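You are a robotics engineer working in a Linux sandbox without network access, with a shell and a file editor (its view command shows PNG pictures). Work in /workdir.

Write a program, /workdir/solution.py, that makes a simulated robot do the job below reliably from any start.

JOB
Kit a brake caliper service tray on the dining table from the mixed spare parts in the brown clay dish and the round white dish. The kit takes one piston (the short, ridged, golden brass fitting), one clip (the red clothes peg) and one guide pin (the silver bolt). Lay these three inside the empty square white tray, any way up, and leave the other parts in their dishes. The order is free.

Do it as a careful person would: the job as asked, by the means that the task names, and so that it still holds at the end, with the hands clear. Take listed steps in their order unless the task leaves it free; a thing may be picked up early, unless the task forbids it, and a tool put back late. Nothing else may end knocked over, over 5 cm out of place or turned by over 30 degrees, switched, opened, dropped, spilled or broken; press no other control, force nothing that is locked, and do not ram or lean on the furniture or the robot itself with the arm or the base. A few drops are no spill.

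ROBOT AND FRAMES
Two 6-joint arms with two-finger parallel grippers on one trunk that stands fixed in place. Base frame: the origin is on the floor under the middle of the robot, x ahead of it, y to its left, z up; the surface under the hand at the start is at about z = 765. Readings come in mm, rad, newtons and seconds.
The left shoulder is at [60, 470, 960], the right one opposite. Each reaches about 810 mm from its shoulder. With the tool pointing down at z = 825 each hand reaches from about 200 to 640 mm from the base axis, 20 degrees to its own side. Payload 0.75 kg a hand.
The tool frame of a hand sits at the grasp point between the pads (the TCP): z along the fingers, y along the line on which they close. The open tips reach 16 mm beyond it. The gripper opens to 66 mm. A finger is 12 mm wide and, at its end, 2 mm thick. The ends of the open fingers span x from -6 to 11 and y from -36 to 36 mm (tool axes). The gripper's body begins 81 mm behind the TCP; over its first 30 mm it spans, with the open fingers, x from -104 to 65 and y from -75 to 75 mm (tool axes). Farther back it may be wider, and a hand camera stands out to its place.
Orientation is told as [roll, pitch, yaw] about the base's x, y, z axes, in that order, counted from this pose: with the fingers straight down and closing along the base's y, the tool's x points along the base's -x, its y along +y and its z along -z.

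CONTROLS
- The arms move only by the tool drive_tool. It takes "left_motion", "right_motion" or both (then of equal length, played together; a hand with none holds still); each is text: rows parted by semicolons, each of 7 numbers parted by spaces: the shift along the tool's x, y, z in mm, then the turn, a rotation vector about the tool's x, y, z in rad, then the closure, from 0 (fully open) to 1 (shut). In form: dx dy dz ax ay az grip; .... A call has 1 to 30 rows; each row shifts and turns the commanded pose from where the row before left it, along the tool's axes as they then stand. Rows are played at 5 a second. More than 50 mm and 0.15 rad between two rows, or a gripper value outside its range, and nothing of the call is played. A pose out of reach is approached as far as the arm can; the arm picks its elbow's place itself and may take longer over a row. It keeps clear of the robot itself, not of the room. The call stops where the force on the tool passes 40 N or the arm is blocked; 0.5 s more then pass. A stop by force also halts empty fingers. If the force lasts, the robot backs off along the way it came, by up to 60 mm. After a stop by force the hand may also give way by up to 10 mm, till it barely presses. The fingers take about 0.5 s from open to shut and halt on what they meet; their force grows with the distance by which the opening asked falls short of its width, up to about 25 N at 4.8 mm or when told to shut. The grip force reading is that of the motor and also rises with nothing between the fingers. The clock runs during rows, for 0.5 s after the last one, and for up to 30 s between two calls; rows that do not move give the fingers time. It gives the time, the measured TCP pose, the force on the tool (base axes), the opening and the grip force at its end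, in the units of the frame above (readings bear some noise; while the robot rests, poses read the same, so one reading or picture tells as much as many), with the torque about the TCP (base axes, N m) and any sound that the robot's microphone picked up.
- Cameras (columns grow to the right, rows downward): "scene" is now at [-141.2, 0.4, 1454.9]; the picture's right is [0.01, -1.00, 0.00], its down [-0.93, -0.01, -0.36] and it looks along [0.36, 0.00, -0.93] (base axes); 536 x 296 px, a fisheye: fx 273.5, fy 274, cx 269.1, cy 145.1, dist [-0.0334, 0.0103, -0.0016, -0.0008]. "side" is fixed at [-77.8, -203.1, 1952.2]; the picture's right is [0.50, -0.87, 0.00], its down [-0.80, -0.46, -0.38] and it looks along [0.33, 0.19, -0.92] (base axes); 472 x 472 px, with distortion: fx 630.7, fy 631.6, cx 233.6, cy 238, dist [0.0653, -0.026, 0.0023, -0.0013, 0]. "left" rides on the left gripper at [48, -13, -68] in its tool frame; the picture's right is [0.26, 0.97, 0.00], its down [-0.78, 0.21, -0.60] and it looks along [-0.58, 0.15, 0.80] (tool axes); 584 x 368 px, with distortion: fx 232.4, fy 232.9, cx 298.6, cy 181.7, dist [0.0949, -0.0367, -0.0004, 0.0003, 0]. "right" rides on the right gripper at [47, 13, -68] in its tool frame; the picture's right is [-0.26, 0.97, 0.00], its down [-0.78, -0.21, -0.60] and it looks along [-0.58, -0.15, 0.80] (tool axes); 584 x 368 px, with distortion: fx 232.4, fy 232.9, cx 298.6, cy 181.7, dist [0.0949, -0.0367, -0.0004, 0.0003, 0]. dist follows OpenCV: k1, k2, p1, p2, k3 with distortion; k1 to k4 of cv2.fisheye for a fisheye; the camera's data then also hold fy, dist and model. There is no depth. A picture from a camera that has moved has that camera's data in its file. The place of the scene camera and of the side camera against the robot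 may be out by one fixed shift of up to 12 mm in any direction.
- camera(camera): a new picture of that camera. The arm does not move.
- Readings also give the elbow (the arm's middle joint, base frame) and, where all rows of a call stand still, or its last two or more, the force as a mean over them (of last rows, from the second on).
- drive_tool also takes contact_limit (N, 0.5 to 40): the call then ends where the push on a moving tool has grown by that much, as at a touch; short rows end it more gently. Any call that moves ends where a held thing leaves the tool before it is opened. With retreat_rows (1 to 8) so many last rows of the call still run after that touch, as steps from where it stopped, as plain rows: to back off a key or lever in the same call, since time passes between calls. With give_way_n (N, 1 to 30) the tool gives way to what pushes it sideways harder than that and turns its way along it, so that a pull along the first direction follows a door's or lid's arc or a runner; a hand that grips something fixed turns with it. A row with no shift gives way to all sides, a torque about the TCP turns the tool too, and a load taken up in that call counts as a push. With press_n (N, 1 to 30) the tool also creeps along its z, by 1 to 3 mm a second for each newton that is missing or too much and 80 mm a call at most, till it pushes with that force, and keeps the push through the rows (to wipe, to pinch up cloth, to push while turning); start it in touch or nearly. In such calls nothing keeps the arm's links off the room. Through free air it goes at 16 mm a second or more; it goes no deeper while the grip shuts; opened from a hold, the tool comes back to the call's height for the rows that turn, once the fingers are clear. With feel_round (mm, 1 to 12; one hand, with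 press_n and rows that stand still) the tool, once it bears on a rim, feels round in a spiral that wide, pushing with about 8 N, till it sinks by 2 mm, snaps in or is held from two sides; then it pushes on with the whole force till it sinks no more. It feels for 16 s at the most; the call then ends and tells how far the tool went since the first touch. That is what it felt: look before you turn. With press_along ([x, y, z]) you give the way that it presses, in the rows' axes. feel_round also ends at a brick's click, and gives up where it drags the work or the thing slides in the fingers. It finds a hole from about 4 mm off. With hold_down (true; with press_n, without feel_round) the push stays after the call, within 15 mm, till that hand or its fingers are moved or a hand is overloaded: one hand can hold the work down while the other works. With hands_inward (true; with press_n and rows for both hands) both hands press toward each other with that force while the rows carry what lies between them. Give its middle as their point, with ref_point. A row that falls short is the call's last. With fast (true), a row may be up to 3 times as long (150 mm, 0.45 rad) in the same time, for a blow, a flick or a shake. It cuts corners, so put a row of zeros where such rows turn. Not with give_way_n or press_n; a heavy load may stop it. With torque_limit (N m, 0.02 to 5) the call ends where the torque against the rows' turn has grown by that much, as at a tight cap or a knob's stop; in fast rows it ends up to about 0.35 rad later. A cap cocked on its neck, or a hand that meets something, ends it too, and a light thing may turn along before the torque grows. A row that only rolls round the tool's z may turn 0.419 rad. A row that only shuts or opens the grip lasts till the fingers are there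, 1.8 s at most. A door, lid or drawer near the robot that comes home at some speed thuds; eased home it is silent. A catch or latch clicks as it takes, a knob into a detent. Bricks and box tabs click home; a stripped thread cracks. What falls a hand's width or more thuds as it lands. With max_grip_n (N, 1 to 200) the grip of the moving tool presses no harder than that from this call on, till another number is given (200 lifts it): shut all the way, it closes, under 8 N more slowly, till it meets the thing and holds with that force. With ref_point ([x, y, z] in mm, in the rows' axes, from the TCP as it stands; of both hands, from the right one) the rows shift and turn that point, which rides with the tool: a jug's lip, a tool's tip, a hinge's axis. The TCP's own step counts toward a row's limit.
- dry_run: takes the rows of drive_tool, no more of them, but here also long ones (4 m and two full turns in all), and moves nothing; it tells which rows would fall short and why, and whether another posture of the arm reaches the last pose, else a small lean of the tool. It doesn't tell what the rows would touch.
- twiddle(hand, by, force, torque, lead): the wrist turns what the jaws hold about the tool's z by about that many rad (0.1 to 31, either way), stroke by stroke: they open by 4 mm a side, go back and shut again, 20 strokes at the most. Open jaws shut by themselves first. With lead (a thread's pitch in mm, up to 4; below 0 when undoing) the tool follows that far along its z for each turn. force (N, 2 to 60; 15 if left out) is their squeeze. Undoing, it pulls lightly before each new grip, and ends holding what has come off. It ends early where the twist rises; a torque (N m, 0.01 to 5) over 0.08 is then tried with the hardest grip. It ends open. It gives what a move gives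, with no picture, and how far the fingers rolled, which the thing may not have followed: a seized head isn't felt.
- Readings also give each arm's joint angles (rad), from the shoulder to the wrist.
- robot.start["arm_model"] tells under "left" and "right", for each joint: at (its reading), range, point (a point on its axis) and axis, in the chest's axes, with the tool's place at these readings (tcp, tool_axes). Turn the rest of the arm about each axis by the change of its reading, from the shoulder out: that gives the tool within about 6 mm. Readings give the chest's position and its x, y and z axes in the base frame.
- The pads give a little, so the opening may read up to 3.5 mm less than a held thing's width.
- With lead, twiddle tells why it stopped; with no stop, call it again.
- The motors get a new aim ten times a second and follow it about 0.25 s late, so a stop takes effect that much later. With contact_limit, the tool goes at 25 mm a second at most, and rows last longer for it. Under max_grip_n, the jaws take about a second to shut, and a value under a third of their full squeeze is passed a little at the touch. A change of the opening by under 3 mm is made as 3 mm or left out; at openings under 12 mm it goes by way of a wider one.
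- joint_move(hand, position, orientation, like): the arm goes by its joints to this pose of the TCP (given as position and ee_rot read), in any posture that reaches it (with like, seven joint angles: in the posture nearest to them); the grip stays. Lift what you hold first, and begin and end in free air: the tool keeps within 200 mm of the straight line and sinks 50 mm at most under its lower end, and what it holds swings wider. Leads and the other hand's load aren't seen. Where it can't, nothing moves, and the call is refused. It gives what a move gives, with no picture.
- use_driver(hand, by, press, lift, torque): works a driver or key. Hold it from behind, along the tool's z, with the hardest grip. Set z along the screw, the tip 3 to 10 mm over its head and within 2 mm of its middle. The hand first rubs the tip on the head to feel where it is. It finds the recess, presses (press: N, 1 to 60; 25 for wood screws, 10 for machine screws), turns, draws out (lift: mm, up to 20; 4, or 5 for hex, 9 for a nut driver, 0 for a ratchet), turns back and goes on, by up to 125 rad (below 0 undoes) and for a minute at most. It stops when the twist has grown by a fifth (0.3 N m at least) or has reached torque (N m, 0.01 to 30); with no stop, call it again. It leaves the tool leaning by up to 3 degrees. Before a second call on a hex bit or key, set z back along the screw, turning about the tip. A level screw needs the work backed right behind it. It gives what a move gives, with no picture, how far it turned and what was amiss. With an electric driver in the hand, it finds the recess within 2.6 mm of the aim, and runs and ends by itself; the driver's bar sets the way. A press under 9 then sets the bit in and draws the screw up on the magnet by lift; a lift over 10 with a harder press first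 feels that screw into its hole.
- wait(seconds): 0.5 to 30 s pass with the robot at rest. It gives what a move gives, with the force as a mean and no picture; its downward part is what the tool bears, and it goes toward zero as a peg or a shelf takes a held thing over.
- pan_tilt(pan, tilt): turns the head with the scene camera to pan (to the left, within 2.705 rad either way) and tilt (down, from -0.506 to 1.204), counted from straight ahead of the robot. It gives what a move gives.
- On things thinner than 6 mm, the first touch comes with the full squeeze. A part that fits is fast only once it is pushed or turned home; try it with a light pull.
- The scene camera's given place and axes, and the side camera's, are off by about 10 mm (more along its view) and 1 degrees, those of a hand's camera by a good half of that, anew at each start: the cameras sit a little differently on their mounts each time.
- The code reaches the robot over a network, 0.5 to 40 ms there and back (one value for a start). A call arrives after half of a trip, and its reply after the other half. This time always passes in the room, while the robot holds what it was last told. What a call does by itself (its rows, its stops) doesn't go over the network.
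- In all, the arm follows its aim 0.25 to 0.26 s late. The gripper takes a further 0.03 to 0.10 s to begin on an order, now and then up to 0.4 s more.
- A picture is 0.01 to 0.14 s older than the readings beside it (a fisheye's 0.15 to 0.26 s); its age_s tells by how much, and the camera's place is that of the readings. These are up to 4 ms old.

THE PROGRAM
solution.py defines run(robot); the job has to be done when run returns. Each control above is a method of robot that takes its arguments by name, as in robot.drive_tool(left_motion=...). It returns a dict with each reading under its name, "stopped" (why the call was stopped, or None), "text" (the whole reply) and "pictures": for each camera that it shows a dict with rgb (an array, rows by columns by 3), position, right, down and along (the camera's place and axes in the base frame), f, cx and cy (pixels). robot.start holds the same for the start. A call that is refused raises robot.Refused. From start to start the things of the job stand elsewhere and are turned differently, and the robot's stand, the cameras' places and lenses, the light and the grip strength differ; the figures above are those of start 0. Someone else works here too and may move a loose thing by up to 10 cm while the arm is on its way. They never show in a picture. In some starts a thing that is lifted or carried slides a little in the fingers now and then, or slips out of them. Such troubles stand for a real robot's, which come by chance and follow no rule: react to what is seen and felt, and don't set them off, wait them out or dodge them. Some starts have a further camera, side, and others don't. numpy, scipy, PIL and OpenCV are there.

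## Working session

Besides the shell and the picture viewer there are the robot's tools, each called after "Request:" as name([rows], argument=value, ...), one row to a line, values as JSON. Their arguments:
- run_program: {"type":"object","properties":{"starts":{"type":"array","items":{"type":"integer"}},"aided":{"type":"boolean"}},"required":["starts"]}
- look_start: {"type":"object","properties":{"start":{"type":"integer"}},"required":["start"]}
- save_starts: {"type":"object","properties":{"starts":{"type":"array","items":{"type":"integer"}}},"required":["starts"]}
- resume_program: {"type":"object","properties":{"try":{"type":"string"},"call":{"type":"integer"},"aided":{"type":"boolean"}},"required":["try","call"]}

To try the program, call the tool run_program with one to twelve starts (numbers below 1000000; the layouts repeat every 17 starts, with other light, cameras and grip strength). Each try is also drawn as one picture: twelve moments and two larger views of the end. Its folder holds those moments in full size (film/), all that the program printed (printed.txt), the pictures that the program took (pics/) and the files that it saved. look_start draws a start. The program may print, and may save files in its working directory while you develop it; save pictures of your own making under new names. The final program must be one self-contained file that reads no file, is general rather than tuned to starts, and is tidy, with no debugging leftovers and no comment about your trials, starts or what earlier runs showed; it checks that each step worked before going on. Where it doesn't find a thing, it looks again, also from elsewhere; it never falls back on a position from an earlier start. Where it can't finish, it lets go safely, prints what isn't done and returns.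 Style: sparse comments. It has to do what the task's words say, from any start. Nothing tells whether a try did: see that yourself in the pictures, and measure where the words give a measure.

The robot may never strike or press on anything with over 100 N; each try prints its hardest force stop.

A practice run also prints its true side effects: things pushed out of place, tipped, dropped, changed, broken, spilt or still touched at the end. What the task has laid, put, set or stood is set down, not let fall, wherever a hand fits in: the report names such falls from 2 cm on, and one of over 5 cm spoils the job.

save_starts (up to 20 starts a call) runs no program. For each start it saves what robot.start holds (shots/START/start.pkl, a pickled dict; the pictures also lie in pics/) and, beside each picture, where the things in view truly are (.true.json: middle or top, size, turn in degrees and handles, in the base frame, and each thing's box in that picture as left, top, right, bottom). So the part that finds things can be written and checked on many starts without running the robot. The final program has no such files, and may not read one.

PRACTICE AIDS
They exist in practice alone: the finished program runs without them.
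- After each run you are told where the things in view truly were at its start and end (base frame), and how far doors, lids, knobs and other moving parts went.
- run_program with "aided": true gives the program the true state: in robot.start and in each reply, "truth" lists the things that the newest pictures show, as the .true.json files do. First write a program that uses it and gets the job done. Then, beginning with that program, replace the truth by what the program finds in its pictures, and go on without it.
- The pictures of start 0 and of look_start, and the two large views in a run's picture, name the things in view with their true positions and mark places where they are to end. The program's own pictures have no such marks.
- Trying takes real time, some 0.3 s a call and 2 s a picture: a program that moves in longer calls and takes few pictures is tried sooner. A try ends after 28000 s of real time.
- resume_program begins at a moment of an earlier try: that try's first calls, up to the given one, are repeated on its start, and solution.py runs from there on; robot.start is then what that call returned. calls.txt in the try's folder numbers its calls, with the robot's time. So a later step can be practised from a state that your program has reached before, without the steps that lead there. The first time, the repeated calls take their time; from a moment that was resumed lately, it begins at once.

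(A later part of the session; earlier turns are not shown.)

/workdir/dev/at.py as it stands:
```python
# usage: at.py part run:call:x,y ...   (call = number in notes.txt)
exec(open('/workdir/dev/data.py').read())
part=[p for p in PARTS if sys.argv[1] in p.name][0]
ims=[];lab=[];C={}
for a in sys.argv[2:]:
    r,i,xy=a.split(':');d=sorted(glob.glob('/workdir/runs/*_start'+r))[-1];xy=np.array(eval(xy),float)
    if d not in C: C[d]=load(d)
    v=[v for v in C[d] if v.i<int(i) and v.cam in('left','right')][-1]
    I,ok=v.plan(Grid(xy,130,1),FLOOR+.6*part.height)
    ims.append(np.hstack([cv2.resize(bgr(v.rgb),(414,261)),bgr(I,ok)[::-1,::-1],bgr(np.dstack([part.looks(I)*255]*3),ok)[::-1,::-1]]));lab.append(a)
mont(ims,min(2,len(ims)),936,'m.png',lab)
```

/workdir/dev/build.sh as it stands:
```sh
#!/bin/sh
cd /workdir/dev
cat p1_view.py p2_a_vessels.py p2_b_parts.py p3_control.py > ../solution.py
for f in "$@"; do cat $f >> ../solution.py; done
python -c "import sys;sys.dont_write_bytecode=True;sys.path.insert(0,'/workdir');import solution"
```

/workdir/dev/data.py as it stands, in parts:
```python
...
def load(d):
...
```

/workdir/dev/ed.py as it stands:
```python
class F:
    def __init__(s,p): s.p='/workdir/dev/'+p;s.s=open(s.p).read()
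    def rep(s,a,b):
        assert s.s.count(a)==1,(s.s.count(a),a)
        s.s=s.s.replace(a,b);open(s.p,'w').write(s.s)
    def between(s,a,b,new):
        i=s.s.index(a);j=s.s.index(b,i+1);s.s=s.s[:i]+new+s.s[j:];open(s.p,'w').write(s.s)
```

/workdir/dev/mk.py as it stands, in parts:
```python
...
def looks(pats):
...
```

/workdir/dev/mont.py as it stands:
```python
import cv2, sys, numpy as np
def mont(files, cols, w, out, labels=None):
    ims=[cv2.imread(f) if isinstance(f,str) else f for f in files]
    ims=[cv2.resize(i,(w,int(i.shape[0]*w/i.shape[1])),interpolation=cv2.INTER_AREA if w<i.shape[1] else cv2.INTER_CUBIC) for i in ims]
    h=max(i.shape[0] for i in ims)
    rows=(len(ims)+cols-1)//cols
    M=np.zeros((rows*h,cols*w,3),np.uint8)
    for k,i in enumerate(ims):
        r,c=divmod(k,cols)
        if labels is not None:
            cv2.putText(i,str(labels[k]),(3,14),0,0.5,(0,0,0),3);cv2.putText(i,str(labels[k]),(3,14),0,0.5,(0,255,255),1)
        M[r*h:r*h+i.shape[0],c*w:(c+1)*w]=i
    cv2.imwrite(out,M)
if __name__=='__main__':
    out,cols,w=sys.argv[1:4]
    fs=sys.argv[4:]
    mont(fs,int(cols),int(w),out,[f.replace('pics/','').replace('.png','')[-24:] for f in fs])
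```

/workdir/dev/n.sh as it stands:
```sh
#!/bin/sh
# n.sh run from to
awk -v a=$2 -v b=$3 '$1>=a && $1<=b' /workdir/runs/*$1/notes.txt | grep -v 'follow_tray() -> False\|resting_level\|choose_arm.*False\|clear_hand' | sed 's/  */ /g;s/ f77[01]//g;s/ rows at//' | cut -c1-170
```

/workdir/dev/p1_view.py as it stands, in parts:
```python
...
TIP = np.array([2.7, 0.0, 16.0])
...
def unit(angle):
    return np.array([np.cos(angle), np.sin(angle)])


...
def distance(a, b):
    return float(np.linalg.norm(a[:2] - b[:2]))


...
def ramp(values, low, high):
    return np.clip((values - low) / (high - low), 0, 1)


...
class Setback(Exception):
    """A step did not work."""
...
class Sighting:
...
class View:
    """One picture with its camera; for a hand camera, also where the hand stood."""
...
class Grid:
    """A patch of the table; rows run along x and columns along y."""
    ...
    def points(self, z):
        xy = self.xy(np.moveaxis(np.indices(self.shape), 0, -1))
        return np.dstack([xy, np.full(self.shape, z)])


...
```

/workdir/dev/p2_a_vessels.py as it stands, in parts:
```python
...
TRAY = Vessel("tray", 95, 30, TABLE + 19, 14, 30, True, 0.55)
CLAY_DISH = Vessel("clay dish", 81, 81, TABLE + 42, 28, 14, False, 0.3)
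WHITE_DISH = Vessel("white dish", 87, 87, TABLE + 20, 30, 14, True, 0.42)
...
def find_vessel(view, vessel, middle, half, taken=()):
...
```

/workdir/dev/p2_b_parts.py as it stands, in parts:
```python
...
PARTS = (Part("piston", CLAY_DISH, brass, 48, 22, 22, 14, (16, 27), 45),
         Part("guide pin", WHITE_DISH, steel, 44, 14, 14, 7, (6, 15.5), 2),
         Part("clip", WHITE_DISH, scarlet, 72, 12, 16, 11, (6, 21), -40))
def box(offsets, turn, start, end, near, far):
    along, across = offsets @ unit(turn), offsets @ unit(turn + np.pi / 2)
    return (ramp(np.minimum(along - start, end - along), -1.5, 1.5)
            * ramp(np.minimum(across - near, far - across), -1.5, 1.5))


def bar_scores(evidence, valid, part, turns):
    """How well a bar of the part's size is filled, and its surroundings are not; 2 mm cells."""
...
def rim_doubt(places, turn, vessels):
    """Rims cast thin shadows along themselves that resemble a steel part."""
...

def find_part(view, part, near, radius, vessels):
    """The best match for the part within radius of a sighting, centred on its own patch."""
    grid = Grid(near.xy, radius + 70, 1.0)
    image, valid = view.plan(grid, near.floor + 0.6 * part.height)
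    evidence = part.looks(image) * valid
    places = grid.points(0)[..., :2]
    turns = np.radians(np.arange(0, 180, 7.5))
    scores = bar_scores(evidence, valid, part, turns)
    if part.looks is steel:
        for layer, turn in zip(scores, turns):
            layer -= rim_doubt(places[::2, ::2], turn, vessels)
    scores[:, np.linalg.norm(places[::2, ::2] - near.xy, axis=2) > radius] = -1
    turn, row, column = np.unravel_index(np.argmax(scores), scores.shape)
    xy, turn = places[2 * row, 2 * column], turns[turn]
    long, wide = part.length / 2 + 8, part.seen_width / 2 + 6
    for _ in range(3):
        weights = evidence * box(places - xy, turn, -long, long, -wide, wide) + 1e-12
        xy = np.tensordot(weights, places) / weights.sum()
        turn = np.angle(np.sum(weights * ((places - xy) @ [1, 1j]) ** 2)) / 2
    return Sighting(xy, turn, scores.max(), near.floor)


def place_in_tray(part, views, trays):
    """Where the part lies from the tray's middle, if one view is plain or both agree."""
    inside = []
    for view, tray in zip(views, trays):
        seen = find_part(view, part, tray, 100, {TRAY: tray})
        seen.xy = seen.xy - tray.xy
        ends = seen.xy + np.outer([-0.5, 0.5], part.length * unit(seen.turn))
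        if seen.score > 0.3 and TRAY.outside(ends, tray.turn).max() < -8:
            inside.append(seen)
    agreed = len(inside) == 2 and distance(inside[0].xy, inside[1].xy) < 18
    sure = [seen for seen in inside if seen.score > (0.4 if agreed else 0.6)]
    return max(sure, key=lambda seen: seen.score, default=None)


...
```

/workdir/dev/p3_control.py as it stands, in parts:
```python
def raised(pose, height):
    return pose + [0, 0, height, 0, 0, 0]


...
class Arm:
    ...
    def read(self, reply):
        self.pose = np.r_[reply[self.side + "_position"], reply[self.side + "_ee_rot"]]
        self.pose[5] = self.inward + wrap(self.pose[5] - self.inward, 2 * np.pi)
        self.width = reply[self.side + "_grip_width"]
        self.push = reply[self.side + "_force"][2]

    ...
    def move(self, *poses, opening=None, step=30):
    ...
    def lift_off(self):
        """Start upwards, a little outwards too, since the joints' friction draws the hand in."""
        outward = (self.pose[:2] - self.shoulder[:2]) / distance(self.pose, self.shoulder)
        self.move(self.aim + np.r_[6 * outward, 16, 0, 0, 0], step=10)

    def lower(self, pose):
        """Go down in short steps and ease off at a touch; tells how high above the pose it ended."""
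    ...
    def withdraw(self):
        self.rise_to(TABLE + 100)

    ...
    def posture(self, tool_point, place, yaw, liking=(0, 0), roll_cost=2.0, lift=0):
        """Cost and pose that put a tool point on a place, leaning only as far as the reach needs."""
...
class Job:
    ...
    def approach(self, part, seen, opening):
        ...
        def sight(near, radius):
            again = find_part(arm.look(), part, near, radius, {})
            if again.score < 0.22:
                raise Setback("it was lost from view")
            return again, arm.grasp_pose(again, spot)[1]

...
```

```bash
cd /workdir/dev; cat > tp4.py <<'E'
exec(open('/workdir/dev/mk.py').read())
P,Vs=looks(sys.argv[1:])
PN={p.name:p for p in PARTS}
_plan=View.plan;G=[0]
def plan(s,g,z):
    I,ok=_plan(s,g,z);return I+G[0]*ramp(I,215,255)**2,ok
View.plan=plan
R={};by={}
for v,name,near,r,xy in P:
    if r==100: by.setdefault(id(v),[v,near,set()])[2].add(name)
for j,(v,near,names) in enumerate(by.values()):
    for p in PARTS:
        if p.name in names or (p.name=='clip' and j%3): continue
        o=[]
        for g in(0,50):
            G[0]=g;s=find_part(v,p,near,100,{TRAY:near});o.append(s.score)
        R.setdefault('tray '+p.name,[]).append((o,v.label))
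for v,name,near,r,xy in P:
    if r==130 and name=='clip' and '110' not in v.run and '50005' not in v.run and v.i<110:
        G[0]=0;nb={x:find_vessel(v,x,v.T[x.name][0],35) for x in(TRAY,WHITE_DISH)}
        for p in PARTS[:2]:
            o=[]
            for g in(0,50):
                G[0]=g;s=find_part(v,p,near,130,nb);o.append(s.score)
            R.setdefault('dish '+p.name,[]).append((o,v.label))
for k,r in sorted(R.items()):
    a=np.array([x[0] for x in r]);print(k,len(r),'max',a.max(0),'p90',np.percentile(a,90,axis=0),[r[i][1] for i in a.argmax(0)])
E
(python tp4.py '00[78]_*' > o1.txt &  python tp4.py '010_*' > o2.txt; wait); cat o1.txt o2.txt
```

```text
dish guide pin 15 max [0.25 0.26] p90 [0.23 0.25] ['007_104 83 left ', '007_107 83 left ']
dish piston 15 max [0.09 0.24] p90 [0.06 0.17] ['007_107 83 left ', '007_107 83 left ']
tray clip 29 max [0.21 0.27] p90 [0.16 0.17] ['007_105 48 right ', '007_109 49 right ']
tray guide pin 58 max [0.39 0.4 ] p90 [0.23 0.23] ['007_108 50 right ', '007_108 50 right ']
dish guide pin 11 max [0.26 0.27] p90 [0.22 0.22] ['010_4004 92 right ', '010_2002 94 right ']
dish piston 11 max [0.22 0.25] p90 [0.03 0.23] ['010_800008 85 left ', '010_2002 94 right ']
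tray clip 22 max [0.41 0.5 ] p90 [0.29 0.32] ['010_800008 41 left ', '010_800008 82 left ']
tray guide pin 46 max [0.25 0.38] p90 [0.17 0.2 ] ['010_1001 43 left ', '010_1001 43 left ']
```

```bash
cd /workdir/dev; python - <<'E'
from ed import F
c=F('p2_b_parts.py')
c.between('def find_part(','def place_in_tray','''def centred(seen, part, evidence, places):
    """Move a match to the middle and the long axis of its own patch."""
    long, wide = part.length / 2 + 8, part.seen_width / 2 + 6
    for _ in range(3):
        weights = evidence * box(places - seen.xy, seen.turn, -long, long, -wide, wide) + 1e-12
        seen.xy = np.tensordot(weights, places) / weights.sum()
        seen.turn = np.angle(np.sum(weights * ((places - seen.xy) @ [1, 1j]) ** 2)) / 2
    return seen


def find_part(view, part, near, radius, vessels):
    """The best match within radius of a sighting; a weak one is tried again for glare."""
    grid = Grid(near.xy, radius + 70, 1.0)
    image, valid = view.plan(grid, near.floor + 0.6 * part.height)
    places = grid.points(0)[..., :2]
    cells, turns = places[::2, ::2], np.radians(np.arange(0, 180, 7.5))
    matches = []
    for glare in (0, 1):
        evidence = part.looks(image + glare * 60 * ramp(image, 215, 255) ** 2) * valid
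        scores = bar_scores(evidence, valid, part, turns) - glare * 0.08
        if part.looks is steel:
            for layer, turn in zip(scores, turns):
                layer -= rim_doubt(cells, turn, vessels)
        scores[:, np.linalg.norm(cells - near.xy, axis=2) > radius] = -1
        turn, row, column = np.unravel_index(np.argmax(scores), scores.shape)
        seen = Sighting(cells[row, column], turns[turn], scores.max(), near.floor)
        matches.append(centred(seen, part, evidence, places))
        if seen.score > 0.55:
            break
    return max(matches, key=lambda seen: seen.score)


''')
c.rep("(0.4 if agreed else 0.6)","(0.46 if agreed else 0.6)")
c=F('p3_control.py')
c.rep('''            if again.score < 0.22:
                raise Setback("it was lost from view")
''','''            if again.score < 0.18:
                raise Setback("it was lost from view")
            if again.score < self.SURE:
                # Only a piece of it shows, so its middle is known better from before.
                again.xy += (near.xy - again.xy) @ unit(again.turn) * unit(again.turn)
''')
E
cat > fault_tail.py <<'E'


import os as _os
_PLAN=_os.environ.get('X') or PLAN_HERE
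_seed=int(abs(_os.getpid()))
_ST=dict(job=None,truth={},done=set(),arm=None)
_init=Job.__init__
def _i(s,r):
    _init(s,r);_ST['job']=s;_ST['rng']=np.random.default_rng(int(abs(sum(r.start['left_position']))*10)+_PLAN.get('seed',0))
Job.__init__=_i
_NM={'piston':'hose coupling','guide pin':'coach bolt','clip':'clothes peg','tray':'enamel tray','clay dish':'clay casserole dish','white dish':'saucer dish'}
def _truth(name):
    j=_ST['job']
    for c in ('scene',j.arm.side):
        for t in j.robot.r.camera(camera=c).get('truth',[]):
            if t['name']==_NM[name]: return t
def _say(what,name):
    t=_truth(name);m=f"{len(_LOG)} FAULT {what} {name} -> {t and (t['centre'],t['yaw'],t.get('tilt'))}";print(m);_N.append(m)
_lay=Job.lay
def _l(s,part,u):
    k=('slip',part.name)
    if k in _PLAN and k not in _ST['done']:
        _ST['done'].add(k);_ST['slip']=(_ST['rng'].uniform(*_PLAN[k]),part.name)
    _drag('lay',part)
    return _lay(s,part,u)
Job.lay=_l
_play2=Arm.play
def _p2(s,path):
    if _ST.get('slip') and distance(path[0],path[-1])>60:
        f,name=_ST.pop('slip');k=max(1,int(f*(len(path)-1)))
        _play2(s,path[:k+1]);a=s.aim.copy()
        s.move(a+[0,0,0,0,0,-s.sign*_ST['rng'].uniform(-.3,_PLAN.get('spin',.3))])
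        s.move(opening=45);s.move(s.aim);s.move(a);s.move(opening=0);_say('slip',name)
        raise Setback('injected slip')
    _play2(s,path)
Arm.play=_p2
def _drag(when,part):
    k=(when,part.name)
    if k not in _PLAN or k in _ST['done']: return
    _ST['done'].add(k);name,way,far=_PLAN[k];j=_ST['job'];arm=j.arm
    if arm.holds: arm=[a for a in j.arms if a is not arm][0]
    ves=[v for v in(TRAY,CLAY_DISH,WHITE_DISH) if v.name==name][0]
    u=unit(np.radians(way));c=np.array(_truth(name)['centre'][:2]);a,o=arm.aim.copy(),arm.opening
    g=unit(np.pi);p=arm.posture(TIP,np.r_[c+g*(ves.half-5),ves.rim-11],arm.inward)[1]
    arm.move(raised(p,90),opening=40);arm.move(raised(p,30));arm.lower(p);arm.move(opening=0)
    arm.move(raised(arm.aim,6)+np.r_[u*far,0,0,0,0],step=8);arm.move(opening=36);arm.lift_off();arm.withdraw();arm.move(a,opening=o);_say('moved',name)
_pick=Job.pick
def _k(s,part,*a):
    _drag('pick',part);return _pick(s,part,*a)
Job.pick=_k
E
cat > fb.sh <<'E'
#!/bin/sh
cd /workdir/dev; sed "s/PLAN_HERE/$1/" fault_tail.py > ft_.py; ./build.sh debug_tail.py ft_.py
E
chmod +x fb.sh; ./fb.sh "{('slip','piston'):(.1,.7),('slip','guide pin'):(.1,.7),('slip','clip'):(.1,.7)}"
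```

```text
(no output)
```

Request:
run_program(starts=[0,3,5,9], aided=true)

```text
start 0: the program ran to its end; ended at 422 s after 319 calls; force stops 1, the hardest at 40 N; side effects: none; picture: runs/011_start0/film.png
truly, at the start (base frame, mm): hose coupling middle [385.0, 180.0, 782.0], turned -90.0 degrees; enamel tray middle [362.0, -14.0, 777.0], turned -7.0 degrees; clothes peg middle [340.0, -220.0, 773.0], turned -90.0 degrees; coach bolt middle [405.0, -220.0, 777.0], turned -90.0 degrees; hex nut middle [373.0, -260.0, 774.0], turned -90.0 degrees; clothes peg jaw middle [340.0, -225.0, 781.0], turned to -0.0 degrees (shut 0.0, open 11.0); saucer dish middle [370.0, -220.0, 777.0], turned -90.0 degrees; basil plant middle [592.0, -173.0, 943.0], turned -82.0 degrees; plant saucer middle [595.0, -175.0, 774.0], turned -82.0 degrees; clay casserole dish middle [410.0, 180.0, 787.0], turned -90.0 degrees; battery cell middle [440.0, 180.0, 778.0], turned -90.0 degrees
truly, at the end (base frame, mm): hose coupling middle [406.0, -5.0, 781.0], turned -99.0 degrees; enamel tray middle [362.0, -13.0, 777.0], turned -7.0 degrees; clothes peg middle [307.0, -133.0, 772.0], turned -91.0 degrees; coach bolt middle [361.0, -22.0, 778.0], turned -98.0 degrees; hex nut middle [375.0, -258.0, 774.0], turned -85.0 degrees; saucer dish middle [371.0, -220.0, 777.0], turned -86.0 degrees; clay casserole dish middle [411.0, 178.0, 787.0], turned -90.0 degrees; clothes peg jaw middle [315.0, -138.0, 772.0], turned to -0.0 degrees (shut 0.0, open 11.0); battery cell middle [432.0, 175.0, 778.0], turned -81.0 degrees; basil plant middle [592.0, -173.0, 943.0], turned -82.0 degrees
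truly, parts that move: clothes peg jaw turns from 0 (shut) to 11 (open) degrees: -0 at the start, -0 to -0 on the way, -0 at the end
33 FAULT slip piston -> ([410.0, 158.0, 782.0], -65.0, 90)
SETBACK 33 carry injected slip
72 FAULT slip guide pin -> ([400.0, -205.0, 777.0], -68.0, 0)
SETBACK 72 carry injected slip
103 FAULT slip clip -> ([317.0, -136.0, 769.0], -130.0, 0)
SETBACK 103 carry injected slip
SETBACK 215 pick the fingers did not close on it
SETBACK 238 pick the fingers did not close on it
SETBACK 263 pick the fingers did not close on it
SETBACK 287 pick the fingers did not close on it
NOTE 307 heard: thud
SETBACK 307 pick the arm was stopped (stopped in row 1 (right hand): the force on the tool passed its limit at 40 N (the readings are from after the stop); the commanded pose is now the measured one)
Not done: the clip was not seen in the tray; the arm was stopped (stopped in row 1 (right hand): the force on the tool passed its limit at 40 N (the readings are from after the stop); the commanded pose is now the measured one)

start 3: the program ran to its end; ended at 419 s after 257 calls; force stops 0; side effects: battery cell was pushed out of place; picture: runs/011_start3/film.png
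truly, at the start (base frame, mm): hose coupling middle [434.0, 250.0, 782.0], turned -90.0 degrees; enamel tray middle [419.0, 50.0, 776.0], turned -90.0 degrees; clothes peg middle [389.0, -150.0, 773.0], turned -90.0 degrees; coach bolt middle [454.0, -150.0, 777.0], turned -90.0 degrees; clothes peg jaw middle [389.0, -155.0, 781.0], turned to -0.0 degrees (shut 0.0, open 11.0); saucer dish middle [419.0, -150.0, 777.0], turned -90.0 degrees; hex nut middle [422.0, -190.0, 774.0], turned -90.0 degrees; basil plant middle [641.0, -103.0, 943.0], turned -82.0 degrees; clay casserole dish middle [459.0, 250.0, 787.0], turned -90.0 degrees; battery cell middle [489.0, 250.0, 778.0], turned -90.0 degrees; plant saucer middle [644.0, -105.0, 774.0], turned -82.0 degrees
truly, at the end (base frame, mm): hose coupling middle [456.0, 107.0, 781.0], turned -178.0 degrees; enamel tray middle [420.0, 51.0, 776.0], turned -90.0 degrees; clothes peg middle [384.0, 59.0, 773.0], turned 91.0 degrees; coach bolt middle [448.0, -11.0, 793.0], turned 25.0 degrees; clay casserole dish middle [463.0, 251.0, 787.0], turned -90.0 degrees; hex nut middle [415.0, -190.0, 774.0], turned -93.0 degrees; saucer dish middle [410.0, -147.0, 777.0], turned -93.0 degrees
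truly, parts that move: clothes peg jaw turns from 0 (shut) to 11 (open) degrees: -0 at the start, -0 to -0 on the way, -0 at the end
33 FAULT slip piston -> ([456.0, 107.0, 781.0], -178.0, 0)
SETBACK 33 carry injected slip
72 FAULT slip guide pin -> ([447.0, -12.0, 793.0], 21.0, 90)
SETBACK 72 carry injected slip
104 FAULT slip clip -> ([405.0, -128.0, 773.0], -152.0, 0)
SETBACK 104 carry injected slip
The piston, the clip and the guide pin lie in the tray.

start 5: the program ran to its end; ended at 294 s after 238 calls; force stops 0; side effects: none; picture: runs/011_start5/film.png
truly, at the start (base frame, mm): hose coupling middle [385.0, 380.0, 782.0], turned -90.0 degrees; enamel tray middle [370.0, 180.0, 776.0], turned -90.0 degrees; clothes peg middle [340.0, -20.0, 773.0], turned -90.0 degrees; coach bolt middle [405.0, -20.0, 777.0], turned -90.0 degrees; clay casserole dish middle [410.0, 380.0, 787.0], turned -90.0 degrees; battery cell middle [440.0, 380.0, 778.0], turned -90.0 degrees; clothes peg jaw middle [340.0, -25.0, 781.0], turned to -0.0 degrees (shut 0.0, open 11.0); saucer dish middle [370.0, -20.0, 777.0], turned -90.0 degrees; hex nut middle [373.0, -60.0, 774.0], turned -90.0 degrees; basil plant middle [592.0, 27.0, 943.0], turned -82.0 degrees; woven tablecloth middle [703.0, 277.0, 717.0], its own corners [[128.0, 974.0, 464.0], [230.0, -577.0, 532.0], [1236.0, -541.0, 530.0], [1203.0, 1015.0, 472.0]], 63% lying open; plant saucer middle [595.0, 25.0, 774.0], turned -82.0 degrees
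truly, at the end (base frame, mm): hose coupling middle [408.0, 195.0, 781.0], turned -92.0 degrees; enamel tray middle [366.0, 190.0, 776.0], turned -90.0 degrees; clothes peg middle [319.0, 197.0, 775.0], turned -89.0 degrees; coach bolt middle [361.0, 188.0, 777.0], turned -91.0 degrees; clay casserole dish middle [407.0, 381.0, 787.0], turned -91.0 degrees; battery cell middle [437.0, 380.0, 778.0], turned -91.0 degrees; clothes peg jaw middle [326.0, 192.0, 775.0], turned to -0.0 degrees (shut 0.0, open 11.0)
truly, parts that move: clothes peg jaw turns from 0 (shut) to 11 (open) degrees: -0 at the start, -0 to -0 on the way, -0 at the end
33 FAULT slip piston -> ([389.0, 255.0, 792.0], -54.0, 28)
SETBACK 33 carry injected slip
65 FAULT slip guide pin -> ([399.0, 62.0, 787.0], -84.0, 45)
SETBACK 65 carry injected slip
97 FAULT slip clip -> ([353.0, 40.0, 788.0], -95.0, 99)
SETBACK 97 carry injected slip
The piston, the clip and the guide pin lie in the tray.

start 9: the program ran to its end; ended at 670 s after 395 calls; force stops 0; side effects: none; picture: runs/011_start9/film.png
truly, at the start (base frame, mm): hose coupling middle [385.0, 212.0, 782.0], turned -90.0 degrees; enamel tray middle [370.0, 12.0, 776.0], turned -90.0 degrees; clothes peg middle [340.0, -188.0, 773.0], turned -90.0 degrees; coach bolt middle [405.0, -188.0, 777.0], turned -90.0 degrees; clay casserole dish middle [410.0, 212.0, 787.0], turned -90.0 degrees; battery cell middle [440.0, 212.0, 778.0], turned -90.0 degrees; clothes peg jaw middle [340.0, -193.0, 781.0], turned to -0.0 degrees (shut 0.0, open 11.0); saucer dish middle [370.0, -188.0, 777.0], turned -90.0 degrees; hex nut middle [373.0, -228.0, 774.0], turned -90.0 degrees; basil plant middle [592.0, -141.0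, 943.0], turned -82.0 degrees; plant saucer middle [595.0, -143.0, 774.0], turned -82.0 degrees
truly, at the end (base frame, mm): hose coupling middle [406.0, 121.0, 787.0], turned -106.0 degrees; enamel tray middle [376.0, 8.0, 776.0], turned -88.0 degrees; clothes peg middle [336.0, -9.0, 773.0], turned -92.0 degrees; coach bolt middle [380.0, -1.0, 777.0], turned -87.0 degrees; hex nut middle [376.0, -229.0, 774.0], turned -93.0 degrees; clay casserole dish middle [410.0, 212.0, 787.0], turned -90.0 degrees; battery cell middle [441.0, 212.0, 778.0], turned -90.0 degrees; saucer dish middle [376.0, -189.0, 777.0], turned -93.0 degrees
truly, parts that move: clothes peg jaw turns from 0 (shut) to 11 (open) degrees: -0 at the start, -0 to -0 on the way, -0 at the end
34 FAULT slip piston -> ([406.0, 121.0, 788.0], -107.0, 28)
SETBACK 34 carry injected slip
73 FAULT slip guide pin -> ([390.0, -171.0, 777.0], -88.0, 0)
SETBACK 73 carry injected slip
103 FAULT slip clip -> ([333.0, -96.0, 782.0], -113.0, 22)
SETBACK 103 carry injected slip
SETBACK 171 search it was not found
SETBACK 289 search it was not found
SETBACK 321 search it was not found
SETBACK 353 search it was not found
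SETBACK 385 search it was not found
Not done: the piston was not seen in the tray; it was not found
```

```bash
cd /workdir; dev/n.sh 011_start0 200 307 | grep 'approach\|lower\|search\|!!\| 1 \[.*w [0-9]\.\| 1 \[.*w [12][0-9]\.' | grep -v 'w 29\.\|transfer'; dev/n.sh 011_start0 304 307 | grep bias;  cd dev; cat > tr.py <<'E'
import pickle,sys,glob,numpy as np
st,log=pickle.load(open(sorted(glob.glob('/workdir/runs/*'+sys.argv[1]))[-1]+'/log.pkl','rb'))
last={}
for i,e in enumerate(log):
    for t in e['reply'].get('truth',[]):
        if any(a in t['name'] for a in sys.argv[2:]) and 'jaw' not in t['name']:
            c=np.array(t['centre'])
            if t['name'] not in last or np.abs(c-last[t['name']]).max()>3: print(i+1,t['name'],c,t['yaw'],t.get('tilt'),t['size']);last[t['name']]=c
E
python tr.py 011_start3 battery clay; python tr.py 011_start0 peg; cat show.py
```

```text
200 search( clip) -> <321,-151 51d s0.89 f776> 
204 approach( clip <321,-151 51d s0.89 f776> 30) -> (<317,-145 53d s0.71 f776> [ 317.4 -143. 795.3 -2. -2. 69.9]) 
210 lower(right [ 317.4 -143. 794.3 -2. -2. 69.9]) -> 0.4 
211 right 1 [ 318.9 -141.1 794.2 -2.3 -2. 69.9] bias [-0.5 -2. -4.4] F [-4.7, -4.1, 4.1] w 0.0
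212 right 1 [ 319. -141.2 794.2 -2.3 -2. 69.9] bias [-0.6 -1.9 -4.4] F [-3.2, -2.5, 3.2] w 12.0
215 right 1 [ 319.8 -141. 825.7 -1.9 -0.1 70. ] bias [ 2.3 2.6 10.9] F [-1.4, -1.0, -8.8] w 12.0
215 pick( clip <321,-151 51d s0.89 f776> 1) !! the fingers did not close on it
224 search( clip) -> <304,-152 -88d s0.74 f785> 
228 approach( clip <304,-152 -88d s0.74 f785> 30) -> (<302,-147 -84d s0.55 f785> [ 301.2 -144.6 804.5 -2. 0. 95.7]) 
234 lower(right [ 302.6 -158.9 802.5 -2. 0. 95.7]) -> -0.7 
235 right 1 [ 303. -160.2 801.8 -2.5 0. 95.6] bias [-1.3 -1.1 -4.6] F [-2.2, -3.8, 4.9] w 0.0
236 right 1 [ 302.7 -159.9 801.8 -2.5 0. 95.7] bias [-1. -1.4 -4.6] F [-2.9, -3.4, 4.3] w 11.9
238 pick( clip <304,-152 -88d s0.74 f785> 2) !! the fingers did not close on it
247 search( clip) -> <304,-150 -88d s0.75 f785> 
251 approach( clip <304,-150 -88d s0.75 f785> 24) -> (<302,-147 -86d s0.55 f785> [ 301.5 -144.1 804.4 -2. 0. 94.3]) 
256 right 1 [ 301.6 -128. 806.7 -2.6 -0.3 94.3] bias [-2.7 -3.6 -5.8] F [1.0, 1.6, 5.1] w 23.8
257 right 1 [ 301.5 -129.2 803.4 -2.6 -0.4 94.2] bias [-3.5 -3.6 -6.5] F [0.9, 3.3, 5.0] w 23.8
258 right 1 [ 300.7 -130.1 802. -2.5 -0.3 94.3] bias [-3.5 -3.1 -6.1] F [1.4, 2.4, 5.1] w 23.8
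258 lower(right [ 300.4 -129.8 802.4 -2. 0. 94.3]) -> -0.4 
259 right 1 [ 301. -130.5 801.3 -2.8 -0.1 94.2] bias [-3.8 -2.7 -5.4] F [-1.7, -2.9, 3.0] w 0.0
260 right 1 [ 300.5 -130.2 801.3 -2.6 -0.2 94.1] bias [-3.3 -3. -5.4] F [-0.5, -0.9, 4.2] w 12.0
263 right 1 [ 299.2 -132.3 832.9 -1.3 1.5 94.2] bias [ 1.5 4. 11.4] F [-1.5, -0.1, -9.0] w 12.0
263 pick( clip <304,-150 -88d s0.75 f785> 3) !! the fingers did not close on it
272 search( clip) -> <304,-150 -89d s0.75 f777> 
276 approach( clip <304,-150 -89d s0.75 f777> 24) -> (<303,-143 -87d s0.60 f777> [ 302. -140.3 796. -2. 0. 93.3]) 
281 right 1 [ 301.3 -139.8 796.6 -2.5 -0.1 93.3] bias [-2.2 -3.5 -7. ] F [2.1, 2.1, 6.0] w 23.6
282 right 1 [ 301.2 -140.2 794.1 -2.4 -0.1 93.2] bias [-1.7 -3.5 -7.1] F [1.3, 2.5, 5.6] w 23.6
282 lower(right [ 302. -140.3 794. -2. 0. 93.3]) -> 0.1 
283 right 1 [ 301.6 -140.2 793.3 -2.6 -0.3 93.3] bias [-2.1 -3.5 -6.3] F [1.5, 1.8, 5.3] w 0.0
284 right 1 [ 301.6 -140.7 792.4 -2.7 -0.3 93.3] bias [-2.1 -3. -5.4] F [3.5, 3.2, 4.5] w 12.0
287 right 1 [ 301.3 -142.3 824.2 -1.5 1.5 93.2] bias [ 1.8 3.4 10.6] F [-0.3, -1.2, -8.6] w 12.0
287 pick( clip <304,-150 -89d s0.75 f777> 4) !! the fingers did not close on it
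296 search( clip) -> <304,-150 -89d s0.75 f776> 
300 approach( clip <304,-150 -89d s0.75 f776> 24) -> (<303,-143 -87d s0.60 f776> [ 302.2 -140.3 794.9 -2. 0. 92.6]) 
305 right 1 [ 302.4 -139.7 795.2 -2.8 -0.3 92.5] bias [-3.1 -3.6 -7.2] F [1.6, 2.0, 4.8] w 23.8
306 right 1 [ 302. -140.2 792.8 -2.8 -0.3 92.5] bias [-2.8 -3.5 -7.1] F [1.6, 2.7, 5.6] w 23.8
306 lower(right [ 302.2 -140.3 792.9 -2. 0. 92.6]) -> -0.1 
307 right 1 [ 301.3 -139.7 792.6 -2.5 -0.6 92.4] bias [0. 0. 0.] F [-1.4, -3.5, -1.7] w 0.0
307 pick( clip <304,-150 -89d s0.75 f776> 5) !! the arm was stopped (stopped in row 1 (right hand): the force on the tool passed its limit at 40 N (the readings are from 
304 right 2 [ 302.4 -139.7 798.8 -2.7 -0.2 92.5] bias [-2.9 -3.2 -6.8] F [0.3, 0.8, 5.4] w 23.8
305 right 1 [ 302.4 -139.7 795.2 -2.8 -0.3 92.5] bias [-3.1 -3.6 -7.2] F [1.6, 2.0, 4.8] w 23.8
306 right 1 [ 302. -140.2 792.8 -2.8 -0.3 92.5] bias [-2.8 -3.5 -7.1] F [1.6, 2.7, 5.6] w 23.8
307 right 1 [ 301.3 -139.7 792.6 -2.5 -0.6 92.4] bias [0. 0. 0.] F [-1.4, -3.5, -1.7] w 0.0
1 clay casserole dish [459. 250. 787.] -90.0 0 [160.0, 160.0, 43.0]
1 battery cell [489. 250. 778.] -90.0 0 [50.0, 14.0, 14.0]
184 clay casserole dish [463. 251. 787.] -90.0 0 [160.0, 160.0, 43.0]
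185 battery cell [486. 252. 783.] -91.0 3 [50.0, 14.0, 14.0]
187 battery cell [484. 255. 819.] -91.0 2 [50.0, 14.0, 14.0]
188 battery cell [485. 254. 833.] -90.0 2 [50.0, 14.0, 14.0]
189 battery cell [422.  51. 831.] -90.0 2 [50.0, 14.0, 14.0]
191 battery cell [422.  49. 823.] -90.0 2 [50.0, 14.0, 14.0]
192 battery cell [422.  47. 815.] -90.0 2 [50.0, 14.0, 14.0]
193 battery cell [420.  48. 804.] -90.0 2 [50.0, 14.0, 14.0]
194 battery cell [420.  48. 795.] -90.0 2 [50.0, 14.0, 14.0]
195 battery cell [420.  48. 785.] -90.0 2 [50.0, 14.0, 14.0]
196 battery cell [419.  49. 779.] -90.0 2 [50.0, 14.0, 14.0]
1 clothes peg [ 340. -220.  773.] -90.0 0 [72.0, 11.0, 6.0]
94 clothes peg [ 340. -222.  777.] -90.0 1 [72.0, 11.0, 6.0]
96 clothes peg [ 340. -221.  802.] -90.0 1 [72.0, 11.0, 6.0]
98 clothes peg [ 333. -146.  816.] -94.0 0 [72.0, 11.0, 6.0]
100 clothes peg [ 317. -136.  769.] -130.0 0 [72.0, 11.0, 6.0]
211 clothes peg [ 298. -132.  772.] -92.0 90 [72.0, 11.0, 6.0]
307 clothes peg [ 307. -133.  772.] -91.0 90 [72.0, 11.0, 6.0]
import pickle,sys,re,cv2
sys.path.insert(0,'/workdir/dev')
from mont import mont
out,cols,w,pat=sys.argv[1:5]
ims=[];lab=[]
for d in sys.argv[5:]:
    st,LOG=pickle.load(open(d+'/log.pkl','rb'))
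    for i,e in enumerate(LOG):
        for c,p in e['reply'].get('pictures',{}).items():
            l=f"{c} {e['tag']}"
            if re.search(pat,l):
                ims.append(p['rgb'][...,::-1].copy());lab.append(f"{d.split('start')[-1]} {i} {l}")
print(len(ims))
mont(ims,int(cols),int(w),out,lab)
```

```bash
cd /workdir/dev; grep 'find_part( piston.*130)' ../runs/011_start9/notes.txt | head -6 | cut -c1-100;  grep 'find_part( clip.* \(22\|130\))' ../runs/011_start0/notes.txt | cut -c1-100
```

```text
13 find_part( piston <418,228 0d s0.00 f770> 130) -> <384,220 88d s0.88 f770> 
120 find_part( piston <402,103 0d s0.00 f770> 130) -> <407,121 -38d s0.18 f770> 
122 find_part( piston <418,218 0d s0.00 f770> 130) -> <398,113 63d s0.32 f770> 
124 find_part( piston <410,222 0d s0.00 f770> 130) -> <397,111 66d s0.30 f770> 
126 find_part( piston <410,320 0d s0.00 f770> 130) -> <432,201 18d s0.01 f770> 
128 find_part( piston <402,128 0d s0.00 f770> 130) -> <405,121 -27d s0.08 f770> 
82 find_part( clip <370,-232 0d s0.00 f770> 130) -> <339,-236 -87d s0.95 f770> 
86 find_part( clip <342,-229 -87d s0.94 f771> 22) -> <341,-225 -87d s0.93 f771> 
200 find_part( clip <337,-146 0d s0.00 f770> 130) -> <321,-151 51d s0.89 f770> 
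204 find_part( clip <319,-148 53d s0.81 f776> 22) -> <317,-145 53d s0.71 f776> 
224 find_part( clip <321,-151 0d s0.00 f770> 130) -> <304,-152 -88d s0.74 f770> 
228 find_part( clip <303,-151 -88d s0.69 f785> 22) -> <302,-147 -84d s0.55 f785> 
247 find_part( clip <304,-152 0d s0.00 f770> 130) -> <304,-150 -88d s0.75 f770> 
251 find_part( clip <304,-151 -88d s0.65 f785> 22) -> <302,-147 -86d s0.55 f785> 
272 find_part( clip <304,-150 0d s0.00 f770> 130) -> <304,-150 -89d s0.75 f770> 
276 find_part( clip <304,-147 -88d s0.69 f777> 22) -> <303,-143 -87d s0.60 f777> 
296 find_part( clip <304,-150 0d s0.00 f770> 130) -> <304,-150 -89d s0.75 f770> 
300 find_part( clip <304,-146 -88d s0.70 f776> 22) -> <303,-143 -87d s0.60 f776> 
```

```bash
cd /workdir/dev; grep 'find_part( guide pin' ../runs/011_start3/notes.txt | sed 's/find_part( guide pin//;s/ f77.//g;s/ 0d s0.00//' | awk '$1>72 && $1<182' | tr '\n' ';'; python at.py pin 3:178:485,252 3:80:420,50; cp m.png m1.png;  python at.py piston 9:120:405,115 9:122:405,115; python -c "
import cv2,numpy as np
cv2.imwrite('m.png',np.vstack([cv2.imread('m1.png'),cv2.imread('m.png')]))"
```

```text
81  <417,72 -3d s0.92> 100) -> <397,128 77d s0.16> ;81  <412,74 -3d s0.94> 100) -> <437,-1 72d s0.14> ;112  <418,70 -3d s0.94> 100) -> <450,-0 23d s0.17> ;112  <413,72 -3d s0.93> 100) -> <438,-0 72d s0.17> ;119  <412,48 0d s1.03> 100) -> <441,5 88d s0.22> ;119  <409,48 0d s1.08> 100) -> <437,2 90d s0.36> ;121  <435,-31> 130) -> <447,-16 -58d s0.20> ;128  <416,66 -3d s0.98> 100) -> <387,129 80d s0.16> ;128  <408,68 0d s0.95> 100) -> <441,7 43d s0.19> ;130  <408,-148> 130) -> <415,-179 -65d s0.15> ;132  <412,-138> 130) -> <416,-180 -61d s0.16> ;139  <414,49 0d s1.01> 100) -> <444,-5 -70d s0.25> ;139  <409,46 0d s1.08> 100) -> <437,-6 -88d s0.27>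 ;141  <412,-40> 130) -> <438,-11 -87d s0.26> ;148  <417,68 -3d s0.98> 100) -> <449,-0 28d s0.16> ;148  <412,73 -3d s0.93> 100) -> <436,1 72d s0.23> ;150  <408,-250> 130) -> <420,-172 69d s0.15> ;152  <338,-122> 130) -> <353,-3 71d s0.13> ;154  <405,-138> 130) -> <413,-176 -81d s0.16> ;161  <413,50 0d s1.03> 100) -> <441,7 89d s0.25> ;161  <408,47 0d s1.09> 100) -> <436,5 88d s0.27> ;163  <412,173> 130) -> <479,274 -89d s0.32> ;165  <411,-55> 130) -> <439,-15 -81d s0.26> ;167  <331,50> 130) -> <432,-2 -84d s0.22> ;169  <408,50> 130) -> <437,3 88d s0.29> ;171  <448,348> 130) -> <483,253 90d s0.62> ;173  <483,253> 130) -> <482,264 88d s0.46> ;175  <482,264 88d s0.46> 30) -> <485,268 -90d s0.35> ;177  <485,264 -90d s0.35> 22) -> <487,267 -90d s0.25> ;
```

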